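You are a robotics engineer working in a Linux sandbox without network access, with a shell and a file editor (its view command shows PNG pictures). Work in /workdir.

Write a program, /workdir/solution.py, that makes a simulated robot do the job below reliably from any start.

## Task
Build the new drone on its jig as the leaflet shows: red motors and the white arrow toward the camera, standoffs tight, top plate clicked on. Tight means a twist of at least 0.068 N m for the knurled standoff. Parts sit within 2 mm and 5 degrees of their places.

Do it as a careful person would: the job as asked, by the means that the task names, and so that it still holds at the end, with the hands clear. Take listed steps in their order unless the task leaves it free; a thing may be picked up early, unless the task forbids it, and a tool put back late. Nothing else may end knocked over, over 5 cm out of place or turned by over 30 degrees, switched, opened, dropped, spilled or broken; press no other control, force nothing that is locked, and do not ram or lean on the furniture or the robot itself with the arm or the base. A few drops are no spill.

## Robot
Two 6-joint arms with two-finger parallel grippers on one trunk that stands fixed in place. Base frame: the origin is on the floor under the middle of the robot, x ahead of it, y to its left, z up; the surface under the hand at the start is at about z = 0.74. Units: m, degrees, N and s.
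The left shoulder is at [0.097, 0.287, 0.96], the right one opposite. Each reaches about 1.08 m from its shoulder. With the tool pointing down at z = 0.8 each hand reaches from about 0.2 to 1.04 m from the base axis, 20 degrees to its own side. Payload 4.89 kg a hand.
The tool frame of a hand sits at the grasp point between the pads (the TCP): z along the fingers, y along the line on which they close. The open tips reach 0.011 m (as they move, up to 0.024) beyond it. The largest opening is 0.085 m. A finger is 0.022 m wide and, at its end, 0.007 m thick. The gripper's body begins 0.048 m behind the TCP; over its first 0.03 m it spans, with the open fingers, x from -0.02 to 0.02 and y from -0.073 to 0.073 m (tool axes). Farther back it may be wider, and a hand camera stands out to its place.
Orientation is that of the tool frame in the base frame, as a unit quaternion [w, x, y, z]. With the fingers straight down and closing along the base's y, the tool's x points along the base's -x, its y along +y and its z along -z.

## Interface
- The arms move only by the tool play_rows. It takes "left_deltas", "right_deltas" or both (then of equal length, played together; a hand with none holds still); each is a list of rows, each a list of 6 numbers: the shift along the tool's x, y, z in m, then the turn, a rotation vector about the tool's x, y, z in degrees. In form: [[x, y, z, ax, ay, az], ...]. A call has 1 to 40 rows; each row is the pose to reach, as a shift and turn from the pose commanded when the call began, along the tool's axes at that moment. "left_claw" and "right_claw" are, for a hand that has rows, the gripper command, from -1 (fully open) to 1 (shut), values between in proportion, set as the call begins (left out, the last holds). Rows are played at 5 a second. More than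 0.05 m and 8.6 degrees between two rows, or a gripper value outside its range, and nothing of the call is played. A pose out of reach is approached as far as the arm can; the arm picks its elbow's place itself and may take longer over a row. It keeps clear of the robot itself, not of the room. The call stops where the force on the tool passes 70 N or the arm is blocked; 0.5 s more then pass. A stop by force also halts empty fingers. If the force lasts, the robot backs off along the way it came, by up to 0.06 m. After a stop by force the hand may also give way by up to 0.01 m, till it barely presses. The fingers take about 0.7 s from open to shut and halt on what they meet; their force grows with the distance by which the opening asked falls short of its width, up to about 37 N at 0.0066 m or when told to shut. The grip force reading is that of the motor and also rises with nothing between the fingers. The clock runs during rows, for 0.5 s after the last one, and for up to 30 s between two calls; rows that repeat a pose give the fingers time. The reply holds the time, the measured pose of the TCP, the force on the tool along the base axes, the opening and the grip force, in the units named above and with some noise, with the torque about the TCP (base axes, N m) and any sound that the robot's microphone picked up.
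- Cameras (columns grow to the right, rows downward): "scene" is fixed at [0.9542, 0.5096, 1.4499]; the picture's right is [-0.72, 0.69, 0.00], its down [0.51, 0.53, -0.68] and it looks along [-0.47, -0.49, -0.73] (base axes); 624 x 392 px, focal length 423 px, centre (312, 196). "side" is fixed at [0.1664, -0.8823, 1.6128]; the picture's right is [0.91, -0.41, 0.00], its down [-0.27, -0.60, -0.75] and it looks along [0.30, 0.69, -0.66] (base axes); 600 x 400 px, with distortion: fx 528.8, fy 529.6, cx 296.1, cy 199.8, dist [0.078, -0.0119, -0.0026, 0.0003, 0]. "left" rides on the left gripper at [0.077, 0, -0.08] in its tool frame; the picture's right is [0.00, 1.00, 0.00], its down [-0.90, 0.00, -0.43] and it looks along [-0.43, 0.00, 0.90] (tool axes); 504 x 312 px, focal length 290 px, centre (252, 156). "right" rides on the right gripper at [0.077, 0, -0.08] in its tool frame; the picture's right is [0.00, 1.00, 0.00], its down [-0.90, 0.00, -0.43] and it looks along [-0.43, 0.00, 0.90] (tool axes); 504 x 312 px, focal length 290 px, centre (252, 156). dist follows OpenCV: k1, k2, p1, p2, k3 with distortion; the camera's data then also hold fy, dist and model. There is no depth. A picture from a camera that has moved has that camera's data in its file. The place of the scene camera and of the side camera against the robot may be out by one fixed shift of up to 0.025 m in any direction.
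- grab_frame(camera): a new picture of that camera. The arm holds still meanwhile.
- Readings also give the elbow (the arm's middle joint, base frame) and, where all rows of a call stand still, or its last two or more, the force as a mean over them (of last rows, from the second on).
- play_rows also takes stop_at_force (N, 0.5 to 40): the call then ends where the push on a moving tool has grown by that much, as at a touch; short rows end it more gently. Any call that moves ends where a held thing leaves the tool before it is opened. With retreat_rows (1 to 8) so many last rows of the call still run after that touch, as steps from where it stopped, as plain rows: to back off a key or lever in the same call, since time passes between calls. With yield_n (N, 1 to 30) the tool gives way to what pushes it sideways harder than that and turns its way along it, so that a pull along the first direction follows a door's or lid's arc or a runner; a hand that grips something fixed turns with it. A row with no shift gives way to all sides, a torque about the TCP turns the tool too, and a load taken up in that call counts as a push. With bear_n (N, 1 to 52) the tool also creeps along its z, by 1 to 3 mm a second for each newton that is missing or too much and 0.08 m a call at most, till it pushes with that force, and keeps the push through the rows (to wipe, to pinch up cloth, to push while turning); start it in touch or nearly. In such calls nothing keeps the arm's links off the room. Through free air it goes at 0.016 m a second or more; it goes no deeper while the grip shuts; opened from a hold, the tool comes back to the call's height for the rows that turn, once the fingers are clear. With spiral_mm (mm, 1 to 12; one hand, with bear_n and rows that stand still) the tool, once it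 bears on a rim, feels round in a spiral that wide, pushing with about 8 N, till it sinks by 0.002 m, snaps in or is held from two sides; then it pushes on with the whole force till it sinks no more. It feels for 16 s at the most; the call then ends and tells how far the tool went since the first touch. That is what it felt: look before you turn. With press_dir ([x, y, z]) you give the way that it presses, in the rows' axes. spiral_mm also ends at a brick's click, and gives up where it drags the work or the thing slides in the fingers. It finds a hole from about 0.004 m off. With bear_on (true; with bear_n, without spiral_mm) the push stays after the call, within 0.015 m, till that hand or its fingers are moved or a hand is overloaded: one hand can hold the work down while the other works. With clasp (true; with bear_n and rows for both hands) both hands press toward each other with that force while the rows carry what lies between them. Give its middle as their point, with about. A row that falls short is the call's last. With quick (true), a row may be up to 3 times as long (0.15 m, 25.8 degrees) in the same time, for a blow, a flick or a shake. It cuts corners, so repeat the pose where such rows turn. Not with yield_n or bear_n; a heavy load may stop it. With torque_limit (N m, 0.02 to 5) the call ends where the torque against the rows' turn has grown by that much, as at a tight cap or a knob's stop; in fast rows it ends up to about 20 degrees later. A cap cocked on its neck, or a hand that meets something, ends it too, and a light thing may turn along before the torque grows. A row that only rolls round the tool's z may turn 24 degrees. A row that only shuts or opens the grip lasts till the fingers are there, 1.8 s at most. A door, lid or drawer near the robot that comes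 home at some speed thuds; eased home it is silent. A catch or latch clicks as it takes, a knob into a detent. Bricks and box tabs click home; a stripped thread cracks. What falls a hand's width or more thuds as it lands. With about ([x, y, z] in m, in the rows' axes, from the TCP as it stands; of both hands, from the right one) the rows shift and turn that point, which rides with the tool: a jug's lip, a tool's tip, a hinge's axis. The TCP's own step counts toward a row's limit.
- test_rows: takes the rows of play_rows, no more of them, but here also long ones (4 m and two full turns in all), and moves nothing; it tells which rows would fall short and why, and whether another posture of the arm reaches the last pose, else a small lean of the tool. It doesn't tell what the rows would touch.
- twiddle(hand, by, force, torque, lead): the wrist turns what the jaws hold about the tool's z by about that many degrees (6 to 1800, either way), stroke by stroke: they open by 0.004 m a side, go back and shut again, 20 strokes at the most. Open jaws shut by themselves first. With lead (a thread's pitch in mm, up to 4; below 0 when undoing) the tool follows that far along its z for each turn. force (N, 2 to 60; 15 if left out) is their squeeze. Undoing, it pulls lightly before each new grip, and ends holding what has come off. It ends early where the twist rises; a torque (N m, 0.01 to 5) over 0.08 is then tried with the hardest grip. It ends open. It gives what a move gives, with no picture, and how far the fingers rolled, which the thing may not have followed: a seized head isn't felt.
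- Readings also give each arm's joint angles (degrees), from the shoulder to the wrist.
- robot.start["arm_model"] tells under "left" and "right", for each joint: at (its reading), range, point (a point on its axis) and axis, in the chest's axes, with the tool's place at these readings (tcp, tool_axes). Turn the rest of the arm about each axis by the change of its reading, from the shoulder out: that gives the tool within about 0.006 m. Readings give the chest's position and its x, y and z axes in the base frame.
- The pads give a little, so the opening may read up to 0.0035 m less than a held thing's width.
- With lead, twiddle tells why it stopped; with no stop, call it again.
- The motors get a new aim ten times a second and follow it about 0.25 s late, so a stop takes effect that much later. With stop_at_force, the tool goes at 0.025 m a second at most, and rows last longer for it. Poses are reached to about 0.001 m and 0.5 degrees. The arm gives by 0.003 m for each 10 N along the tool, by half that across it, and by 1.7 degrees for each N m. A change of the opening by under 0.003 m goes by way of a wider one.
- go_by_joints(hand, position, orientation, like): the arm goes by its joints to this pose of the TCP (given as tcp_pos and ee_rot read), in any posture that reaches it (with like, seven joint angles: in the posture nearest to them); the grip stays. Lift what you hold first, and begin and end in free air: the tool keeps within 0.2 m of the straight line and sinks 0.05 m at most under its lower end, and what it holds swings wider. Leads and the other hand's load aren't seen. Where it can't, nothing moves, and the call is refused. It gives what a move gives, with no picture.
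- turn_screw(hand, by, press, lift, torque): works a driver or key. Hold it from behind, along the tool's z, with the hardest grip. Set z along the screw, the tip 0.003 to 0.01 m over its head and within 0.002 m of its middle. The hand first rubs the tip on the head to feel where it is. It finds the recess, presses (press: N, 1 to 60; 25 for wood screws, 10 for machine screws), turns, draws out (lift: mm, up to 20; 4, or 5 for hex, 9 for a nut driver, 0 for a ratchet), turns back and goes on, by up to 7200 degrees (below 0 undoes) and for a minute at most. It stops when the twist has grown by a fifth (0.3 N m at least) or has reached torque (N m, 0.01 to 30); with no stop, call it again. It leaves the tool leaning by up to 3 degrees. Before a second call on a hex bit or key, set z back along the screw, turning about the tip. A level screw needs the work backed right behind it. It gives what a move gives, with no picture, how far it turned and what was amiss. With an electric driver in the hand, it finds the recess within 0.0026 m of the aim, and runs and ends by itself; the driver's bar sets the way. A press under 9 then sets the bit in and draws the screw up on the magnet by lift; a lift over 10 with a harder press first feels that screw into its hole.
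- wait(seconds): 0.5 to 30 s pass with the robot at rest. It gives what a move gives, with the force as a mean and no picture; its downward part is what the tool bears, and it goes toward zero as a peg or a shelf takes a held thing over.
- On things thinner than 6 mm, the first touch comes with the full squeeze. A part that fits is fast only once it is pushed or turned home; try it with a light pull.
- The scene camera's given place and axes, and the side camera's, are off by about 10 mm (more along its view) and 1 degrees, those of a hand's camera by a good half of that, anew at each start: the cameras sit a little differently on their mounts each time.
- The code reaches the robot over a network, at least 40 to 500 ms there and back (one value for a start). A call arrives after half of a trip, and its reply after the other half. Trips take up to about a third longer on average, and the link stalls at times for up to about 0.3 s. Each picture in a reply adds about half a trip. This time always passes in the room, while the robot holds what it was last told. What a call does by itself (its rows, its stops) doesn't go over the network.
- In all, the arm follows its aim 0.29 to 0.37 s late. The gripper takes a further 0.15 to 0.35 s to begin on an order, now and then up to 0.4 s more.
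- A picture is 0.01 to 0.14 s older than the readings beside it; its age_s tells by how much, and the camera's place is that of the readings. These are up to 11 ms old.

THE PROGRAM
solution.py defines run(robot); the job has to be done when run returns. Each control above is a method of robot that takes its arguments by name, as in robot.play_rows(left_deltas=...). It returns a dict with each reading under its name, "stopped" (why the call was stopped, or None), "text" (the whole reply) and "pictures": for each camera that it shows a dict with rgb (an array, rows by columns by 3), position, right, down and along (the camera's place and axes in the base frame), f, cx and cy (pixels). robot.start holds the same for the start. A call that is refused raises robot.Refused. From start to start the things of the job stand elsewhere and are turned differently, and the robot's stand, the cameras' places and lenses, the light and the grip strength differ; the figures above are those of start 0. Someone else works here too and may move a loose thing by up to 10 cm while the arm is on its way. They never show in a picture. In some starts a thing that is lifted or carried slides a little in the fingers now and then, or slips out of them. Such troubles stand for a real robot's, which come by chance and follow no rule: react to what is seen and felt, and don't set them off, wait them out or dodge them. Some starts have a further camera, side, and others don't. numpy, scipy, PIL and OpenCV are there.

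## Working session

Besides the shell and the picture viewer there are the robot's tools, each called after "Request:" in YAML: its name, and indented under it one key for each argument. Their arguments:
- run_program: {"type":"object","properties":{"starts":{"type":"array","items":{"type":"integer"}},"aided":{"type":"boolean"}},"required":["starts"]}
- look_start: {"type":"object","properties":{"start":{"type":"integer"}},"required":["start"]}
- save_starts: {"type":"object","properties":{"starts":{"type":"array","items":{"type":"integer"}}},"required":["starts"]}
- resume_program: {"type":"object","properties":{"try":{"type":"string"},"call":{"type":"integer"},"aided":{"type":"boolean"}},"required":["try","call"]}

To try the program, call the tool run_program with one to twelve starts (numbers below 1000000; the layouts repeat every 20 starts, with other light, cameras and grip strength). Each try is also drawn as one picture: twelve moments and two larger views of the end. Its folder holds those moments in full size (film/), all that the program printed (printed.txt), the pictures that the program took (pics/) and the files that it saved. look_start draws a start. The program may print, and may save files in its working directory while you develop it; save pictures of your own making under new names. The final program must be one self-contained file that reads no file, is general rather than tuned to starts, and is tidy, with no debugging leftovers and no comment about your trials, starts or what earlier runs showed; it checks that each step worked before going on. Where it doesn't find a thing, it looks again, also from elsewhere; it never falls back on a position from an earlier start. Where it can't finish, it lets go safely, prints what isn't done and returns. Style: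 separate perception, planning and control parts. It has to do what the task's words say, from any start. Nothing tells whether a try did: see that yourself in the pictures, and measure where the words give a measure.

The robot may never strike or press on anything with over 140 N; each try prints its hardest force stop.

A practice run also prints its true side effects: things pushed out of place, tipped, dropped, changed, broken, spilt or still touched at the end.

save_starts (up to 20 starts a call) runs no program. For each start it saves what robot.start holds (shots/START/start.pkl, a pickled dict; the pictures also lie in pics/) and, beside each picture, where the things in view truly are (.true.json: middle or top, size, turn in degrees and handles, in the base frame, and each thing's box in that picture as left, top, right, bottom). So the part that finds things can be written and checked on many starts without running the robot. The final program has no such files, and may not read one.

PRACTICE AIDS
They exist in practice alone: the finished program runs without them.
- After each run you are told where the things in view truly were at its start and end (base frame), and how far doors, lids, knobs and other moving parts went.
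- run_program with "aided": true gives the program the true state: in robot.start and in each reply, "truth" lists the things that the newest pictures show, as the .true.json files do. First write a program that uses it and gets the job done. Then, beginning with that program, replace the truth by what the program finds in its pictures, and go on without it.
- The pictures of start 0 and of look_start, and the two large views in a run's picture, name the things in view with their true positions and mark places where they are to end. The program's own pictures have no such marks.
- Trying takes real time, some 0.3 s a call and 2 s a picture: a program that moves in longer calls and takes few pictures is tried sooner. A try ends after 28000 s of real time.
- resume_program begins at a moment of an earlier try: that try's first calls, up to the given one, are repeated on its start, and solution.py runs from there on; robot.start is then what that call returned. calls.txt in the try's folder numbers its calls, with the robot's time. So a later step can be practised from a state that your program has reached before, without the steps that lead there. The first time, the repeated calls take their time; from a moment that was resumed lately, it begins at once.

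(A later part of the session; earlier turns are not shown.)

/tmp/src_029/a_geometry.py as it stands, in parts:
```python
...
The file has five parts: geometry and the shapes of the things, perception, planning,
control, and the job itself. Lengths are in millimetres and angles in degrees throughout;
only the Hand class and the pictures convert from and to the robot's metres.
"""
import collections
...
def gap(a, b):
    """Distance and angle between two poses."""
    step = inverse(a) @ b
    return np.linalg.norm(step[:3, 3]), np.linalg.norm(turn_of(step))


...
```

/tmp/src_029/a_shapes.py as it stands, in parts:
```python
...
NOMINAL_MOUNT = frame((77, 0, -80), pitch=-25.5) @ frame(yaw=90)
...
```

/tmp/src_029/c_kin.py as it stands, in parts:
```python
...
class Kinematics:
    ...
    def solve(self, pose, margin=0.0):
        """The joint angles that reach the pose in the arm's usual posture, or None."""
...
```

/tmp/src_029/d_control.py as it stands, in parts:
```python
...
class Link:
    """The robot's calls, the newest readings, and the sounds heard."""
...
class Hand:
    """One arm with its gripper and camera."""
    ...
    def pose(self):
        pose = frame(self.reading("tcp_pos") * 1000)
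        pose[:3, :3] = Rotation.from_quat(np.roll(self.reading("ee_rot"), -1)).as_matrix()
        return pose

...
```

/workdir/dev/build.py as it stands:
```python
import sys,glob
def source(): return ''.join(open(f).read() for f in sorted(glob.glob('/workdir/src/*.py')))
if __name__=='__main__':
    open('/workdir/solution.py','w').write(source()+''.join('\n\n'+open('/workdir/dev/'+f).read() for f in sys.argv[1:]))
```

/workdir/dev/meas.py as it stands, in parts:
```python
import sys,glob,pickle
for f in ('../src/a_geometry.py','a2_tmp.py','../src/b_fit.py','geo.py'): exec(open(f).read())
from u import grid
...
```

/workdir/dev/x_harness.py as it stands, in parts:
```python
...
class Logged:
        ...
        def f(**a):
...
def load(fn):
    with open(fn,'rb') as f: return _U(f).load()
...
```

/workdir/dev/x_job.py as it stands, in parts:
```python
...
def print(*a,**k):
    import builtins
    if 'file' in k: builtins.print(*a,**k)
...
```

View /workdir/runs/029_start159/film.png

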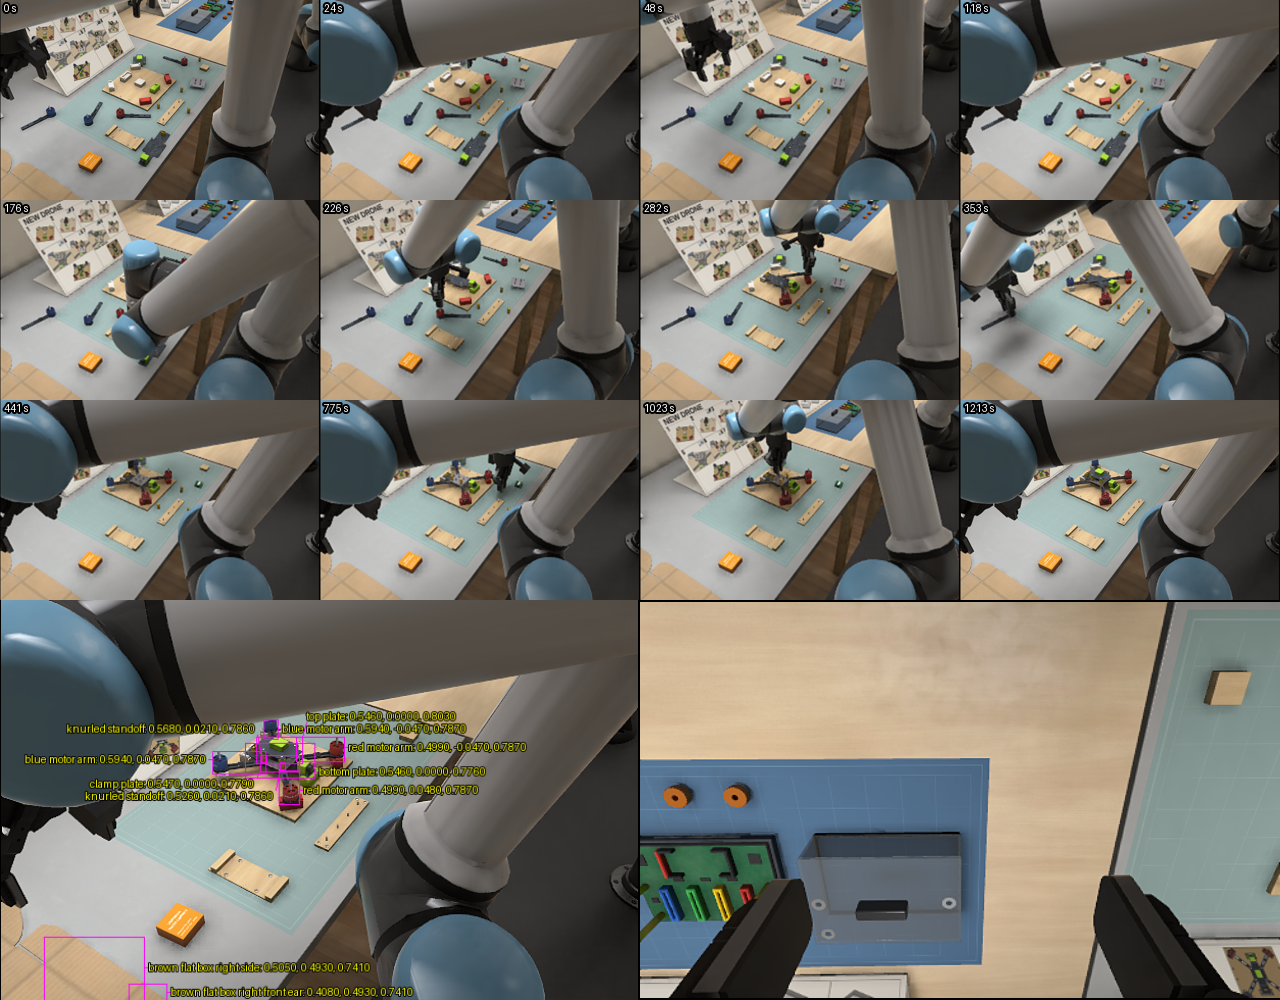

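```bash
cd /workdir; echo; awk '/^SEAT standoff/{n++} n==1' runs/029_start146/log.txt | sed -n 1,60p | cut -c1-260 | grep -v -E '^(measure|frame|load|follow|   miss)' | sed -n 8,40p; grep -E 'CHECK (flight|top)' runs/029_start159/log.txt; ls runs/029_start159/pics | tail -24
```

```text
  #365 592s r rows1  [718.5 -78.6 814.5] F [0.0, 0.4, 0.3] w18.9 g0   
  #366 593s r rows1  [718.1 -79.9 814.2] F [0.1, 0.4, 0.0] w18.9 g0   
  #367 594s r rows1  [718.5 -78.4 814.4] F [0.2, 0.0, -0.5] w18.9 g0   
  #368 595s r rows1  [717.5 -79.2 814.5] F [0.2, 0.3, -0.7] w18.9 g0   
  #369 661s r twiddle {'by': 1800, 'force': 15, 'torque': 0.08, 'lead': 0.5} [717.1 -79.4 813.8] F [-0.4, -0.1, 0.8] w15.4 g0   1070.0
  #370 664s r rows10  [717.  -79.3 813.5] F [1.2, 0.1, -0.3] w15.4 g0   
  #371 665s r rows2 {'claw': 1.0} [717.  -79.2 813.6] F [0.1, 0.2, 0.6] w9.4 g26   
  #372 672s r rows29 {'torque_limit': 0.07} [717.1 -79.1 813.5] F [-1.0, -0.3, 0.5] w9.4 g26   
ROLL (45, 0.075) False 44 g 25.5
  #373 674s r rows2 {'claw': 0.64} [717.1 -79.1 813.5] F [0.6, -1.1, -0.3] w16.2 g0   
  #374 675s r rows5  [716.6 -79.3 813.7] F [-0.5, 0.1, -0.6] w16.2 g0   
  #375 676s r rows1  [716.7 -79.1 814.2] F [-0.4, -0.1, 0.3] w16.2 g0   
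  #376 721s r twiddle {'by': 1800, 'force': 15, 'torque': 0.08, 'lead': 0.5} [717.  -78.7 813.7] F [-1.1, 0.6, -0.3] w16.2 g0 the twist at the wrist rose to the torque asked for  361.0
  #377 723s r rows5  [716.9 -78.9 814.1] F [-0.2, -0.9, 0.5] w16.2 g0   
  #378 725s r rows2 {'claw': 1.0} [716.8 -79.1 814.1] F [0.3, 0.1, 0.2] w9.7 g26   
  #379 728s r rows29 {'torque_limit': 0.07} [716.8 -78.7 814. ] F [0.1, 0.4, 0.3] w9.5 g26 stopped in row 8 (right): the torque grew by the amount asked; the commanded pose is now the measured one  
ROLL (45, 0.075) True 8 g 25.7
  #380 736s r rows23 {'torque_limit': 0.12} [716.5 -78.5 814.5] F [0.2, 0.6, -0.3] w9.5 g26   
ROLL (36, 0.12) False 34 g 25.6
  #381 738s r rows2 {'claw': 0.62} [716.5 -78.5 814.5] F [-1.0, -0.1, 0.1] w15.8 g0   
  #382 740s r rows1  [716.8 -78.6 813.2] F [0.3, -0.5, 0.2] w15.8 g0   
TIGHT 144s
  #383 741s r rows2 {'claw': 0.56} [716.9 -78.6 813.2] F [-0.2, -0.5, -0.2] w18.9 g0   
  #384 743s r rows4  [717.2 -79.5 852.7] F [0.0, -0.8, -0.7] w18.9 g0   
  #385 745s r rows3 {'claw': -1.0} [ 751.5 -114.   851.8] F [0.4, -0.2, -0.3] w84.9 g0   
  #386 grab_frame right
  #387 747s r rows4 {'claw': -1.0} [683.3 -42.6 849.3] F [0.3, 0.4, -0.5] w84.9 g0   
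  #388 grab_frame right
  #389 749s r rows3 {'claw': -1.0} [706.5 -89.7 849.4] F [0.0, 0.2, -0.6] w84.9 g0   
  #390 grab_frame right
CHECK standoff True [ 0.51 -0.    0.  ]
STEP 7 True cpu 3
  #391 751s r wait {'seconds': 0.5} [706.5 -89.6 849.3] F [0.7, -0.2, 0.6] w84.9 g0   
CHECK flight controller True [0.39 0.44 0.58]
CHECK top plate True [ 0.31 -0.67  0.81]
523_right.json
523_right.png
533_right.json
533_right.png
535_right.json
535_right.png
537_right.json
537_right.png
540_right.json
540_right.png
542_right.json
542_right.png
544_right.json
544_right.png
550_right.json
550_right.png
553_right.json
553_right.png
562_right.json
562_right.png
564_right.json
564_right.png
566_right.json
566_right.png
```

```bash
cd /workdir; cat dev/u.py; python3 - <<'EOF'
import cv2,numpy as np
ims=[cv2.imread(f'runs/029_start159/pics/{n}_right.png') for n in (533,535,537,562,564,566)]
ims=[cv2.resize(i,None,fx=1.0,fy=1.0) for i in ims]
cv2.imwrite('v/a.png',np.vstack([np.hstack(ims[:3]),np.hstack(ims[3:])]))
EOF
```

```text
import pickle,cv2,numpy as np,glob,json
def snap(run,n,h='right'):
    return pickle.load(open(glob.glob(f'/workdir/runs/{run}_*')[0]+f'/snap_{n}.pkl','rb'))['pictures'][h]
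def grid(ims,cols,fn='/workdir/v/a.png',s=1,bgr=False):
    ims=[cv2.resize(np.ascontiguousarray(i if bgr else i[:,:,::-1]),None,fx=s,fy=s,interpolation=cv2.INTER_CUBIC) for i in ims]
    H=max(i.shape[0] for i in ims); W=max(i.shape[1] for i in ims)
    ims=[np.pad(i,((0,H-i.shape[0]),(0,W-i.shape[1]),(0,0))) for i in ims]
    while len(ims)%cols: ims.append(np.zeros_like(ims[0]))
    cv2.imwrite(fn,np.vstack([np.hstack(ims[r:r+cols]) for r in range(0,len(ims),cols)]))
```

View /workdir/v/a.png

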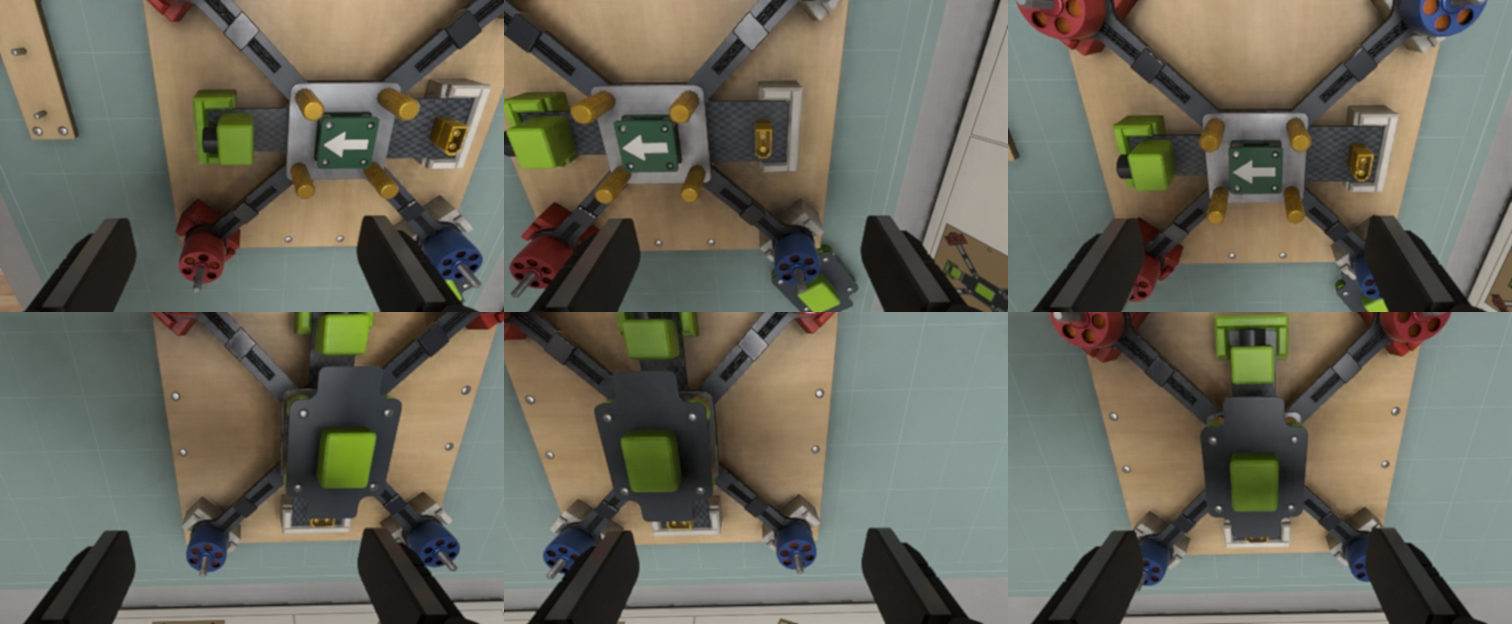

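Request:
save_starts:
  starts: [1003,2717,5124,9999,12345,31416,54321,77770,100001,234562,345673,456788,567891,654327,700014,765432,812345,876549,923456,999998]

```text
shots/1003: start.pkl, pics/000_scene.true.json, pics/000_right.true.json, pics/000_left.true.json, pics/000_side.true.json
shots/2717: start.pkl, pics/000_scene.true.json, pics/000_right.true.json, pics/000_left.true.json, pics/000_side.true.json
shots/5124: start.pkl, pics/000_scene.true.json, pics/000_right.true.json, pics/000_left.true.json, pics/000_side.true.json
shots/9999: start.pkl, pics/000_scene.true.json, pics/000_right.true.json, pics/000_left.true.json, pics/000_side.true.json
shots/12345: start.pkl, pics/000_scene.true.json, pics/000_right.true.json, pics/000_left.true.json, pics/000_side.true.json
shots/31416: start.pkl, pics/000_scene.true.json, pics/000_right.true.json, pics/000_left.true.json, pics/000_side.true.json
shots/54321: start.pkl, pics/000_scene.true.json, pics/000_right.true.json, pics/000_left.true.json, pics/000_side.true.json
shots/77770: start.pkl, pics/000_scene.true.json, pics/000_right.true.json, pics/000_left.true.json, pics/000_side.true.json
shots/100001: start.pkl, pics/000_scene.true.json, pics/000_right.true.json, pics/000_left.true.json, pics/000_side.true.json
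shots/234562: start.pkl, pics/000_scene.true.json, pics/000_right.true.json, pics/000_left.true.json, pics/000_side.true.json
shots/345673: start.pkl, pics/000_scene.true.json, pics/000_right.true.json, pics/000_left.true.json, pics/000_side.true.json
shots/456788: start.pkl, pics/000_scene.true.json, pics/000_right.true.json, pics/000_left.true.json, pics/000_side.true.json
shots/567891: start.pkl, pics/000_scene.true.json, pics/000_right.true.json, pics/000_left.true.json, pics/000_side.true.json
shots/654327: start.pkl, pics/000_scene.true.json, pics/000_right.true.json, pics/000_left.true.json, pics/000_side.true.json
shots/700014: start.pkl, pics/000_scene.true.json, pics/000_right.true.json, pics/000_left.true.json, pics/000_side.true.json
shots/765432: start.pkl, pics/000_scene.true.json, pics/000_right.true.json, pics/000_left.true.json, pics/000_side.true.json
shots/812345: start.pkl, pics/000_scene.true.json, pics/000_right.true.json, pics/000_left.true.json, pics/000_side.true.json
shots/876549: start.pkl, pics/000_scene.true.json, pics/000_right.true.json, pics/000_left.true.json, pics/000_side.true.json
shots/923456: start.pkl, pics/000_scene.true.json, pics/000_right.true.json, pics/000_left.true.json, pics/000_side.true.json
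shots/999998: start.pkl, pics/000_scene.true.json, pics/000_right.true.json, pics/000_left.true.json, pics/000_side.true.json
```

```bash
cd /workdir/dev; cat > t61.py <<'EOF'
from off import *
import types
for d in sorted(glob.glob('/workdir/shots/*/start.pkl'),key=lambda f:int(f.split('/')[-2])):
    n=int(d.split('/')[-2])
    if n<1000: continue
    st=pickle.load(open(d,'rb')); link=Link(types.SimpleNamespace(start=st)); out=[]
    for side in ('left','right'):
        h=Hand(link,side); p=st['pictures'][side]
        cam=np.eye(4); cam[:3,:3]=np.c_[p['right'],p['down'],p['along']]; cam[:3,3]=np.array(p['position'])*1000
        g=gap(h.pose@NOMINAL_MOUNT,cam); j=h.arm.solve(h.pose)
        out.append('%s f%.0f c%.0f,%.0f %s %s mount %.1fmm %.1fdeg ik %.2f z%.0f'%(side[0],p['f'],p['cx'],p['cy'],p['rgb'].shape[:2],'DIST' if 'dist' in p else '',*g,np.abs(j-h.arm.rest).max(),h.pose[2,3]))
    print(n,*out,st['chest position'])
EOF
python3 t61.py
```

```text
1003 l f290 c252,156 (312, 504)  mount 1.3mm 0.0deg ik 0.00 z1042 r f290 c252,156 (312, 504)  mount 1.0mm 0.0deg ik 0.00 z994 [0.0, 0.0001, 0.96]
2717 l f290 c252,156 (312, 504)  mount 1.9mm 0.1deg ik 0.00 z1090 r f290 c252,156 (312, 504)  mount 1.7mm 0.1deg ik 0.00 z1009 [0.0, 0.0001, 0.96]
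5124 l f290 c252,156 (312, 504)  mount 1.9mm 0.1deg ik 0.00 z1022 r f290 c252,156 (312, 504)  mount 1.6mm 0.1deg ik 0.00 z1090 [0.0001, -0.0, 0.96]
9999 l f290 c252,156 (312, 504)  mount 1.7mm 0.1deg ik 0.00 z1004 r f290 c252,156 (312, 504)  mount 1.3mm 0.1deg ik 0.00 z1012 [-0.0, -0.0, 0.9596]
12345 l f290 c252,156 (312, 504)  mount 1.4mm 0.1deg ik 0.00 z1061 r f290 c252,156 (312, 504)  mount 1.1mm 0.1deg ik 0.00 z1087 [-0.0, 0.0001, 0.9599]
31416 l f290 c252,156 (312, 504)  mount 1.9mm 0.1deg ik 0.00 z1078 r f290 c252,156 (312, 504)  mount 1.2mm 0.1deg ik 0.00 z1082 [0.0002, 0.0001, 0.9601]
54321 l f290 c252,156 (312, 504)  mount 2.2mm 0.1deg ik 0.00 z1029 r f290 c252,156 (312, 504)  mount 1.7mm 0.1deg ik 0.00 z1032 [-0.0, -0.0, 0.96]
77770 l f290 c252,156 (312, 504)  mount 1.6mm 0.0deg ik 0.00 z1065 r f290 c252,156 (312, 504)  mount 1.7mm 0.0deg ik 0.00 z1075 [0.0001, 0.0001, 0.9599]
100001 l f290 c252,156 (312, 504)  mount 1.3mm 0.1deg ik 0.01 z1009 r f290 c252,156 (312, 504)  mount 0.9mm 0.2deg ik 0.00 z1005 [0.0, -0.0, 0.96]
234562 l f290 c252,156 (312, 504)  mount 2.0mm 0.1deg ik 0.00 z1055 r f290 c252,156 (312, 504)  mount 1.8mm 0.1deg ik 0.00 z1040 [0.0001, -0.0002, 0.9599]
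345673 l f290 c252,156 (312, 504)  mount 2.3mm 0.1deg ik 0.00 z1055 r f290 c252,156 (312, 504)  mount 1.3mm 0.0deg ik 0.00 z1060 [-0.0001, -0.0001, 0.9599]
456788 l f290 c252,156 (312, 504)  mount 1.9mm 0.0deg ik 0.00 z990 r f290 c252,156 (312, 504)  mount 2.7mm 0.0deg ik 0.00 z1070 [0.0001, 0.0001, 0.9602]
567891 l f290 c252,156 (312, 504)  mount 1.6mm 0.1deg ik 0.00 z990 r f290 c252,156 (312, 504)  mount 2.2mm 0.1deg ik 0.00 z1027 [-0.0001, -0.0001, 0.9601]
654327 l f290 c252,156 (312, 504)  mount 2.0mm 0.1deg ik 0.00 z1034 r f290 c252,156 (312, 504)  mount 1.2mm 0.1deg ik 0.00 z1023 [0.0001, 0.0001, 0.96]
700014 l f290 c252,156 (312, 504)  mount 1.9mm 0.1deg ik 0.00 z1034 r f290 c252,156 (312, 504)  mount 1.6mm 0.1deg ik 0.00 z1018 [-0.0001, -0.0002, 0.9601]
765432 l f290 c252,156 (312, 504)  mount 2.0mm 0.1deg ik 0.00 z992 r f290 c252,156 (312, 504)  mount 1.3mm 0.1deg ik 0.00 z1057 [-0.0001, 0.0002, 0.96]
812345 l f290 c252,156 (312, 504)  mount 1.7mm 0.1deg ik 0.00 z1079 r f290 c252,156 (312, 504)  mount 1.0mm 0.1deg ik 0.00 z1020 [0.0001, -0.0, 0.96]
876549 l f290 c252,156 (312, 504)  mount 1.7mm 0.1deg ik 0.00 z1045 r f290 c252,156 (312, 504)  mount 1.0mm 0.1deg ik 0.00 z1014 [0.0001, 0.0, 0.9601]
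923456 l f290 c252,156 (312, 504)  mount 1.8mm 0.1deg ik 0.00 z1076 r f290 c252,156 (312, 504)  mount 1.3mm 0.1deg ik 0.00 z1032 [0.0, 0.0001, 0.9601]
999998 l f290 c252,156 (312, 504)  mount 2.0mm 0.1deg ik 0.00 z1031 r f290 c252,156 (312, 504)  mount 1.7mm 0.1deg ik 0.00 z1078 [-0.0001, 0.0001, 0.96]
```

```bash
cd /workdir; python3 - <<'EOF'
f='src/a_geometry.py'; s=open(f).read()
a='''control, and the job itself. Lengths are in millimetres and angles in degrees throughout;
only the Hand class and the pictures convert from and to the robot's metres.
'''
b='''control, and the job itself. Lengths are in millimetres and angles in degrees throughout;
the robot's metres are converted where its readings come in and its rows go out.
'''
assert a in s; open(f,'w').write(s.replace(a,b))
EOF
python3 dev/build.py; python3 dev/lint.py 1; grep -n -E 'open\(|pickle|truth|import |print\(|\bos\.' solution.py; grep -n -i -E '#.*(start|trial|run |tried|earlier|debug)' solution.py; cp solution.py dev/final_030.py; md5sum solution.py
```

```text
undefined set()
unused {'__doc__', 'run'}
unused methods []
unused attributes set()
1997 lines; over 120: 0 over 130: 0 max 120
7:import collections
8:import contextlib
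9:import copy
10:import functools
11:import itertools
13:import cv2
14:import numpy as np
15:from scipy.spatial.transform import Rotation
1967:                print(f"Trouble: {trouble}.")
1986:            print(f"Trouble: {trouble}.")
1996:    print("Not built in: " + ", ".join(step.shape.name for step in steps) if steps else "The drone is built.")
0be9843c33a08a268547acd77bf9c7e9  solution.py
```

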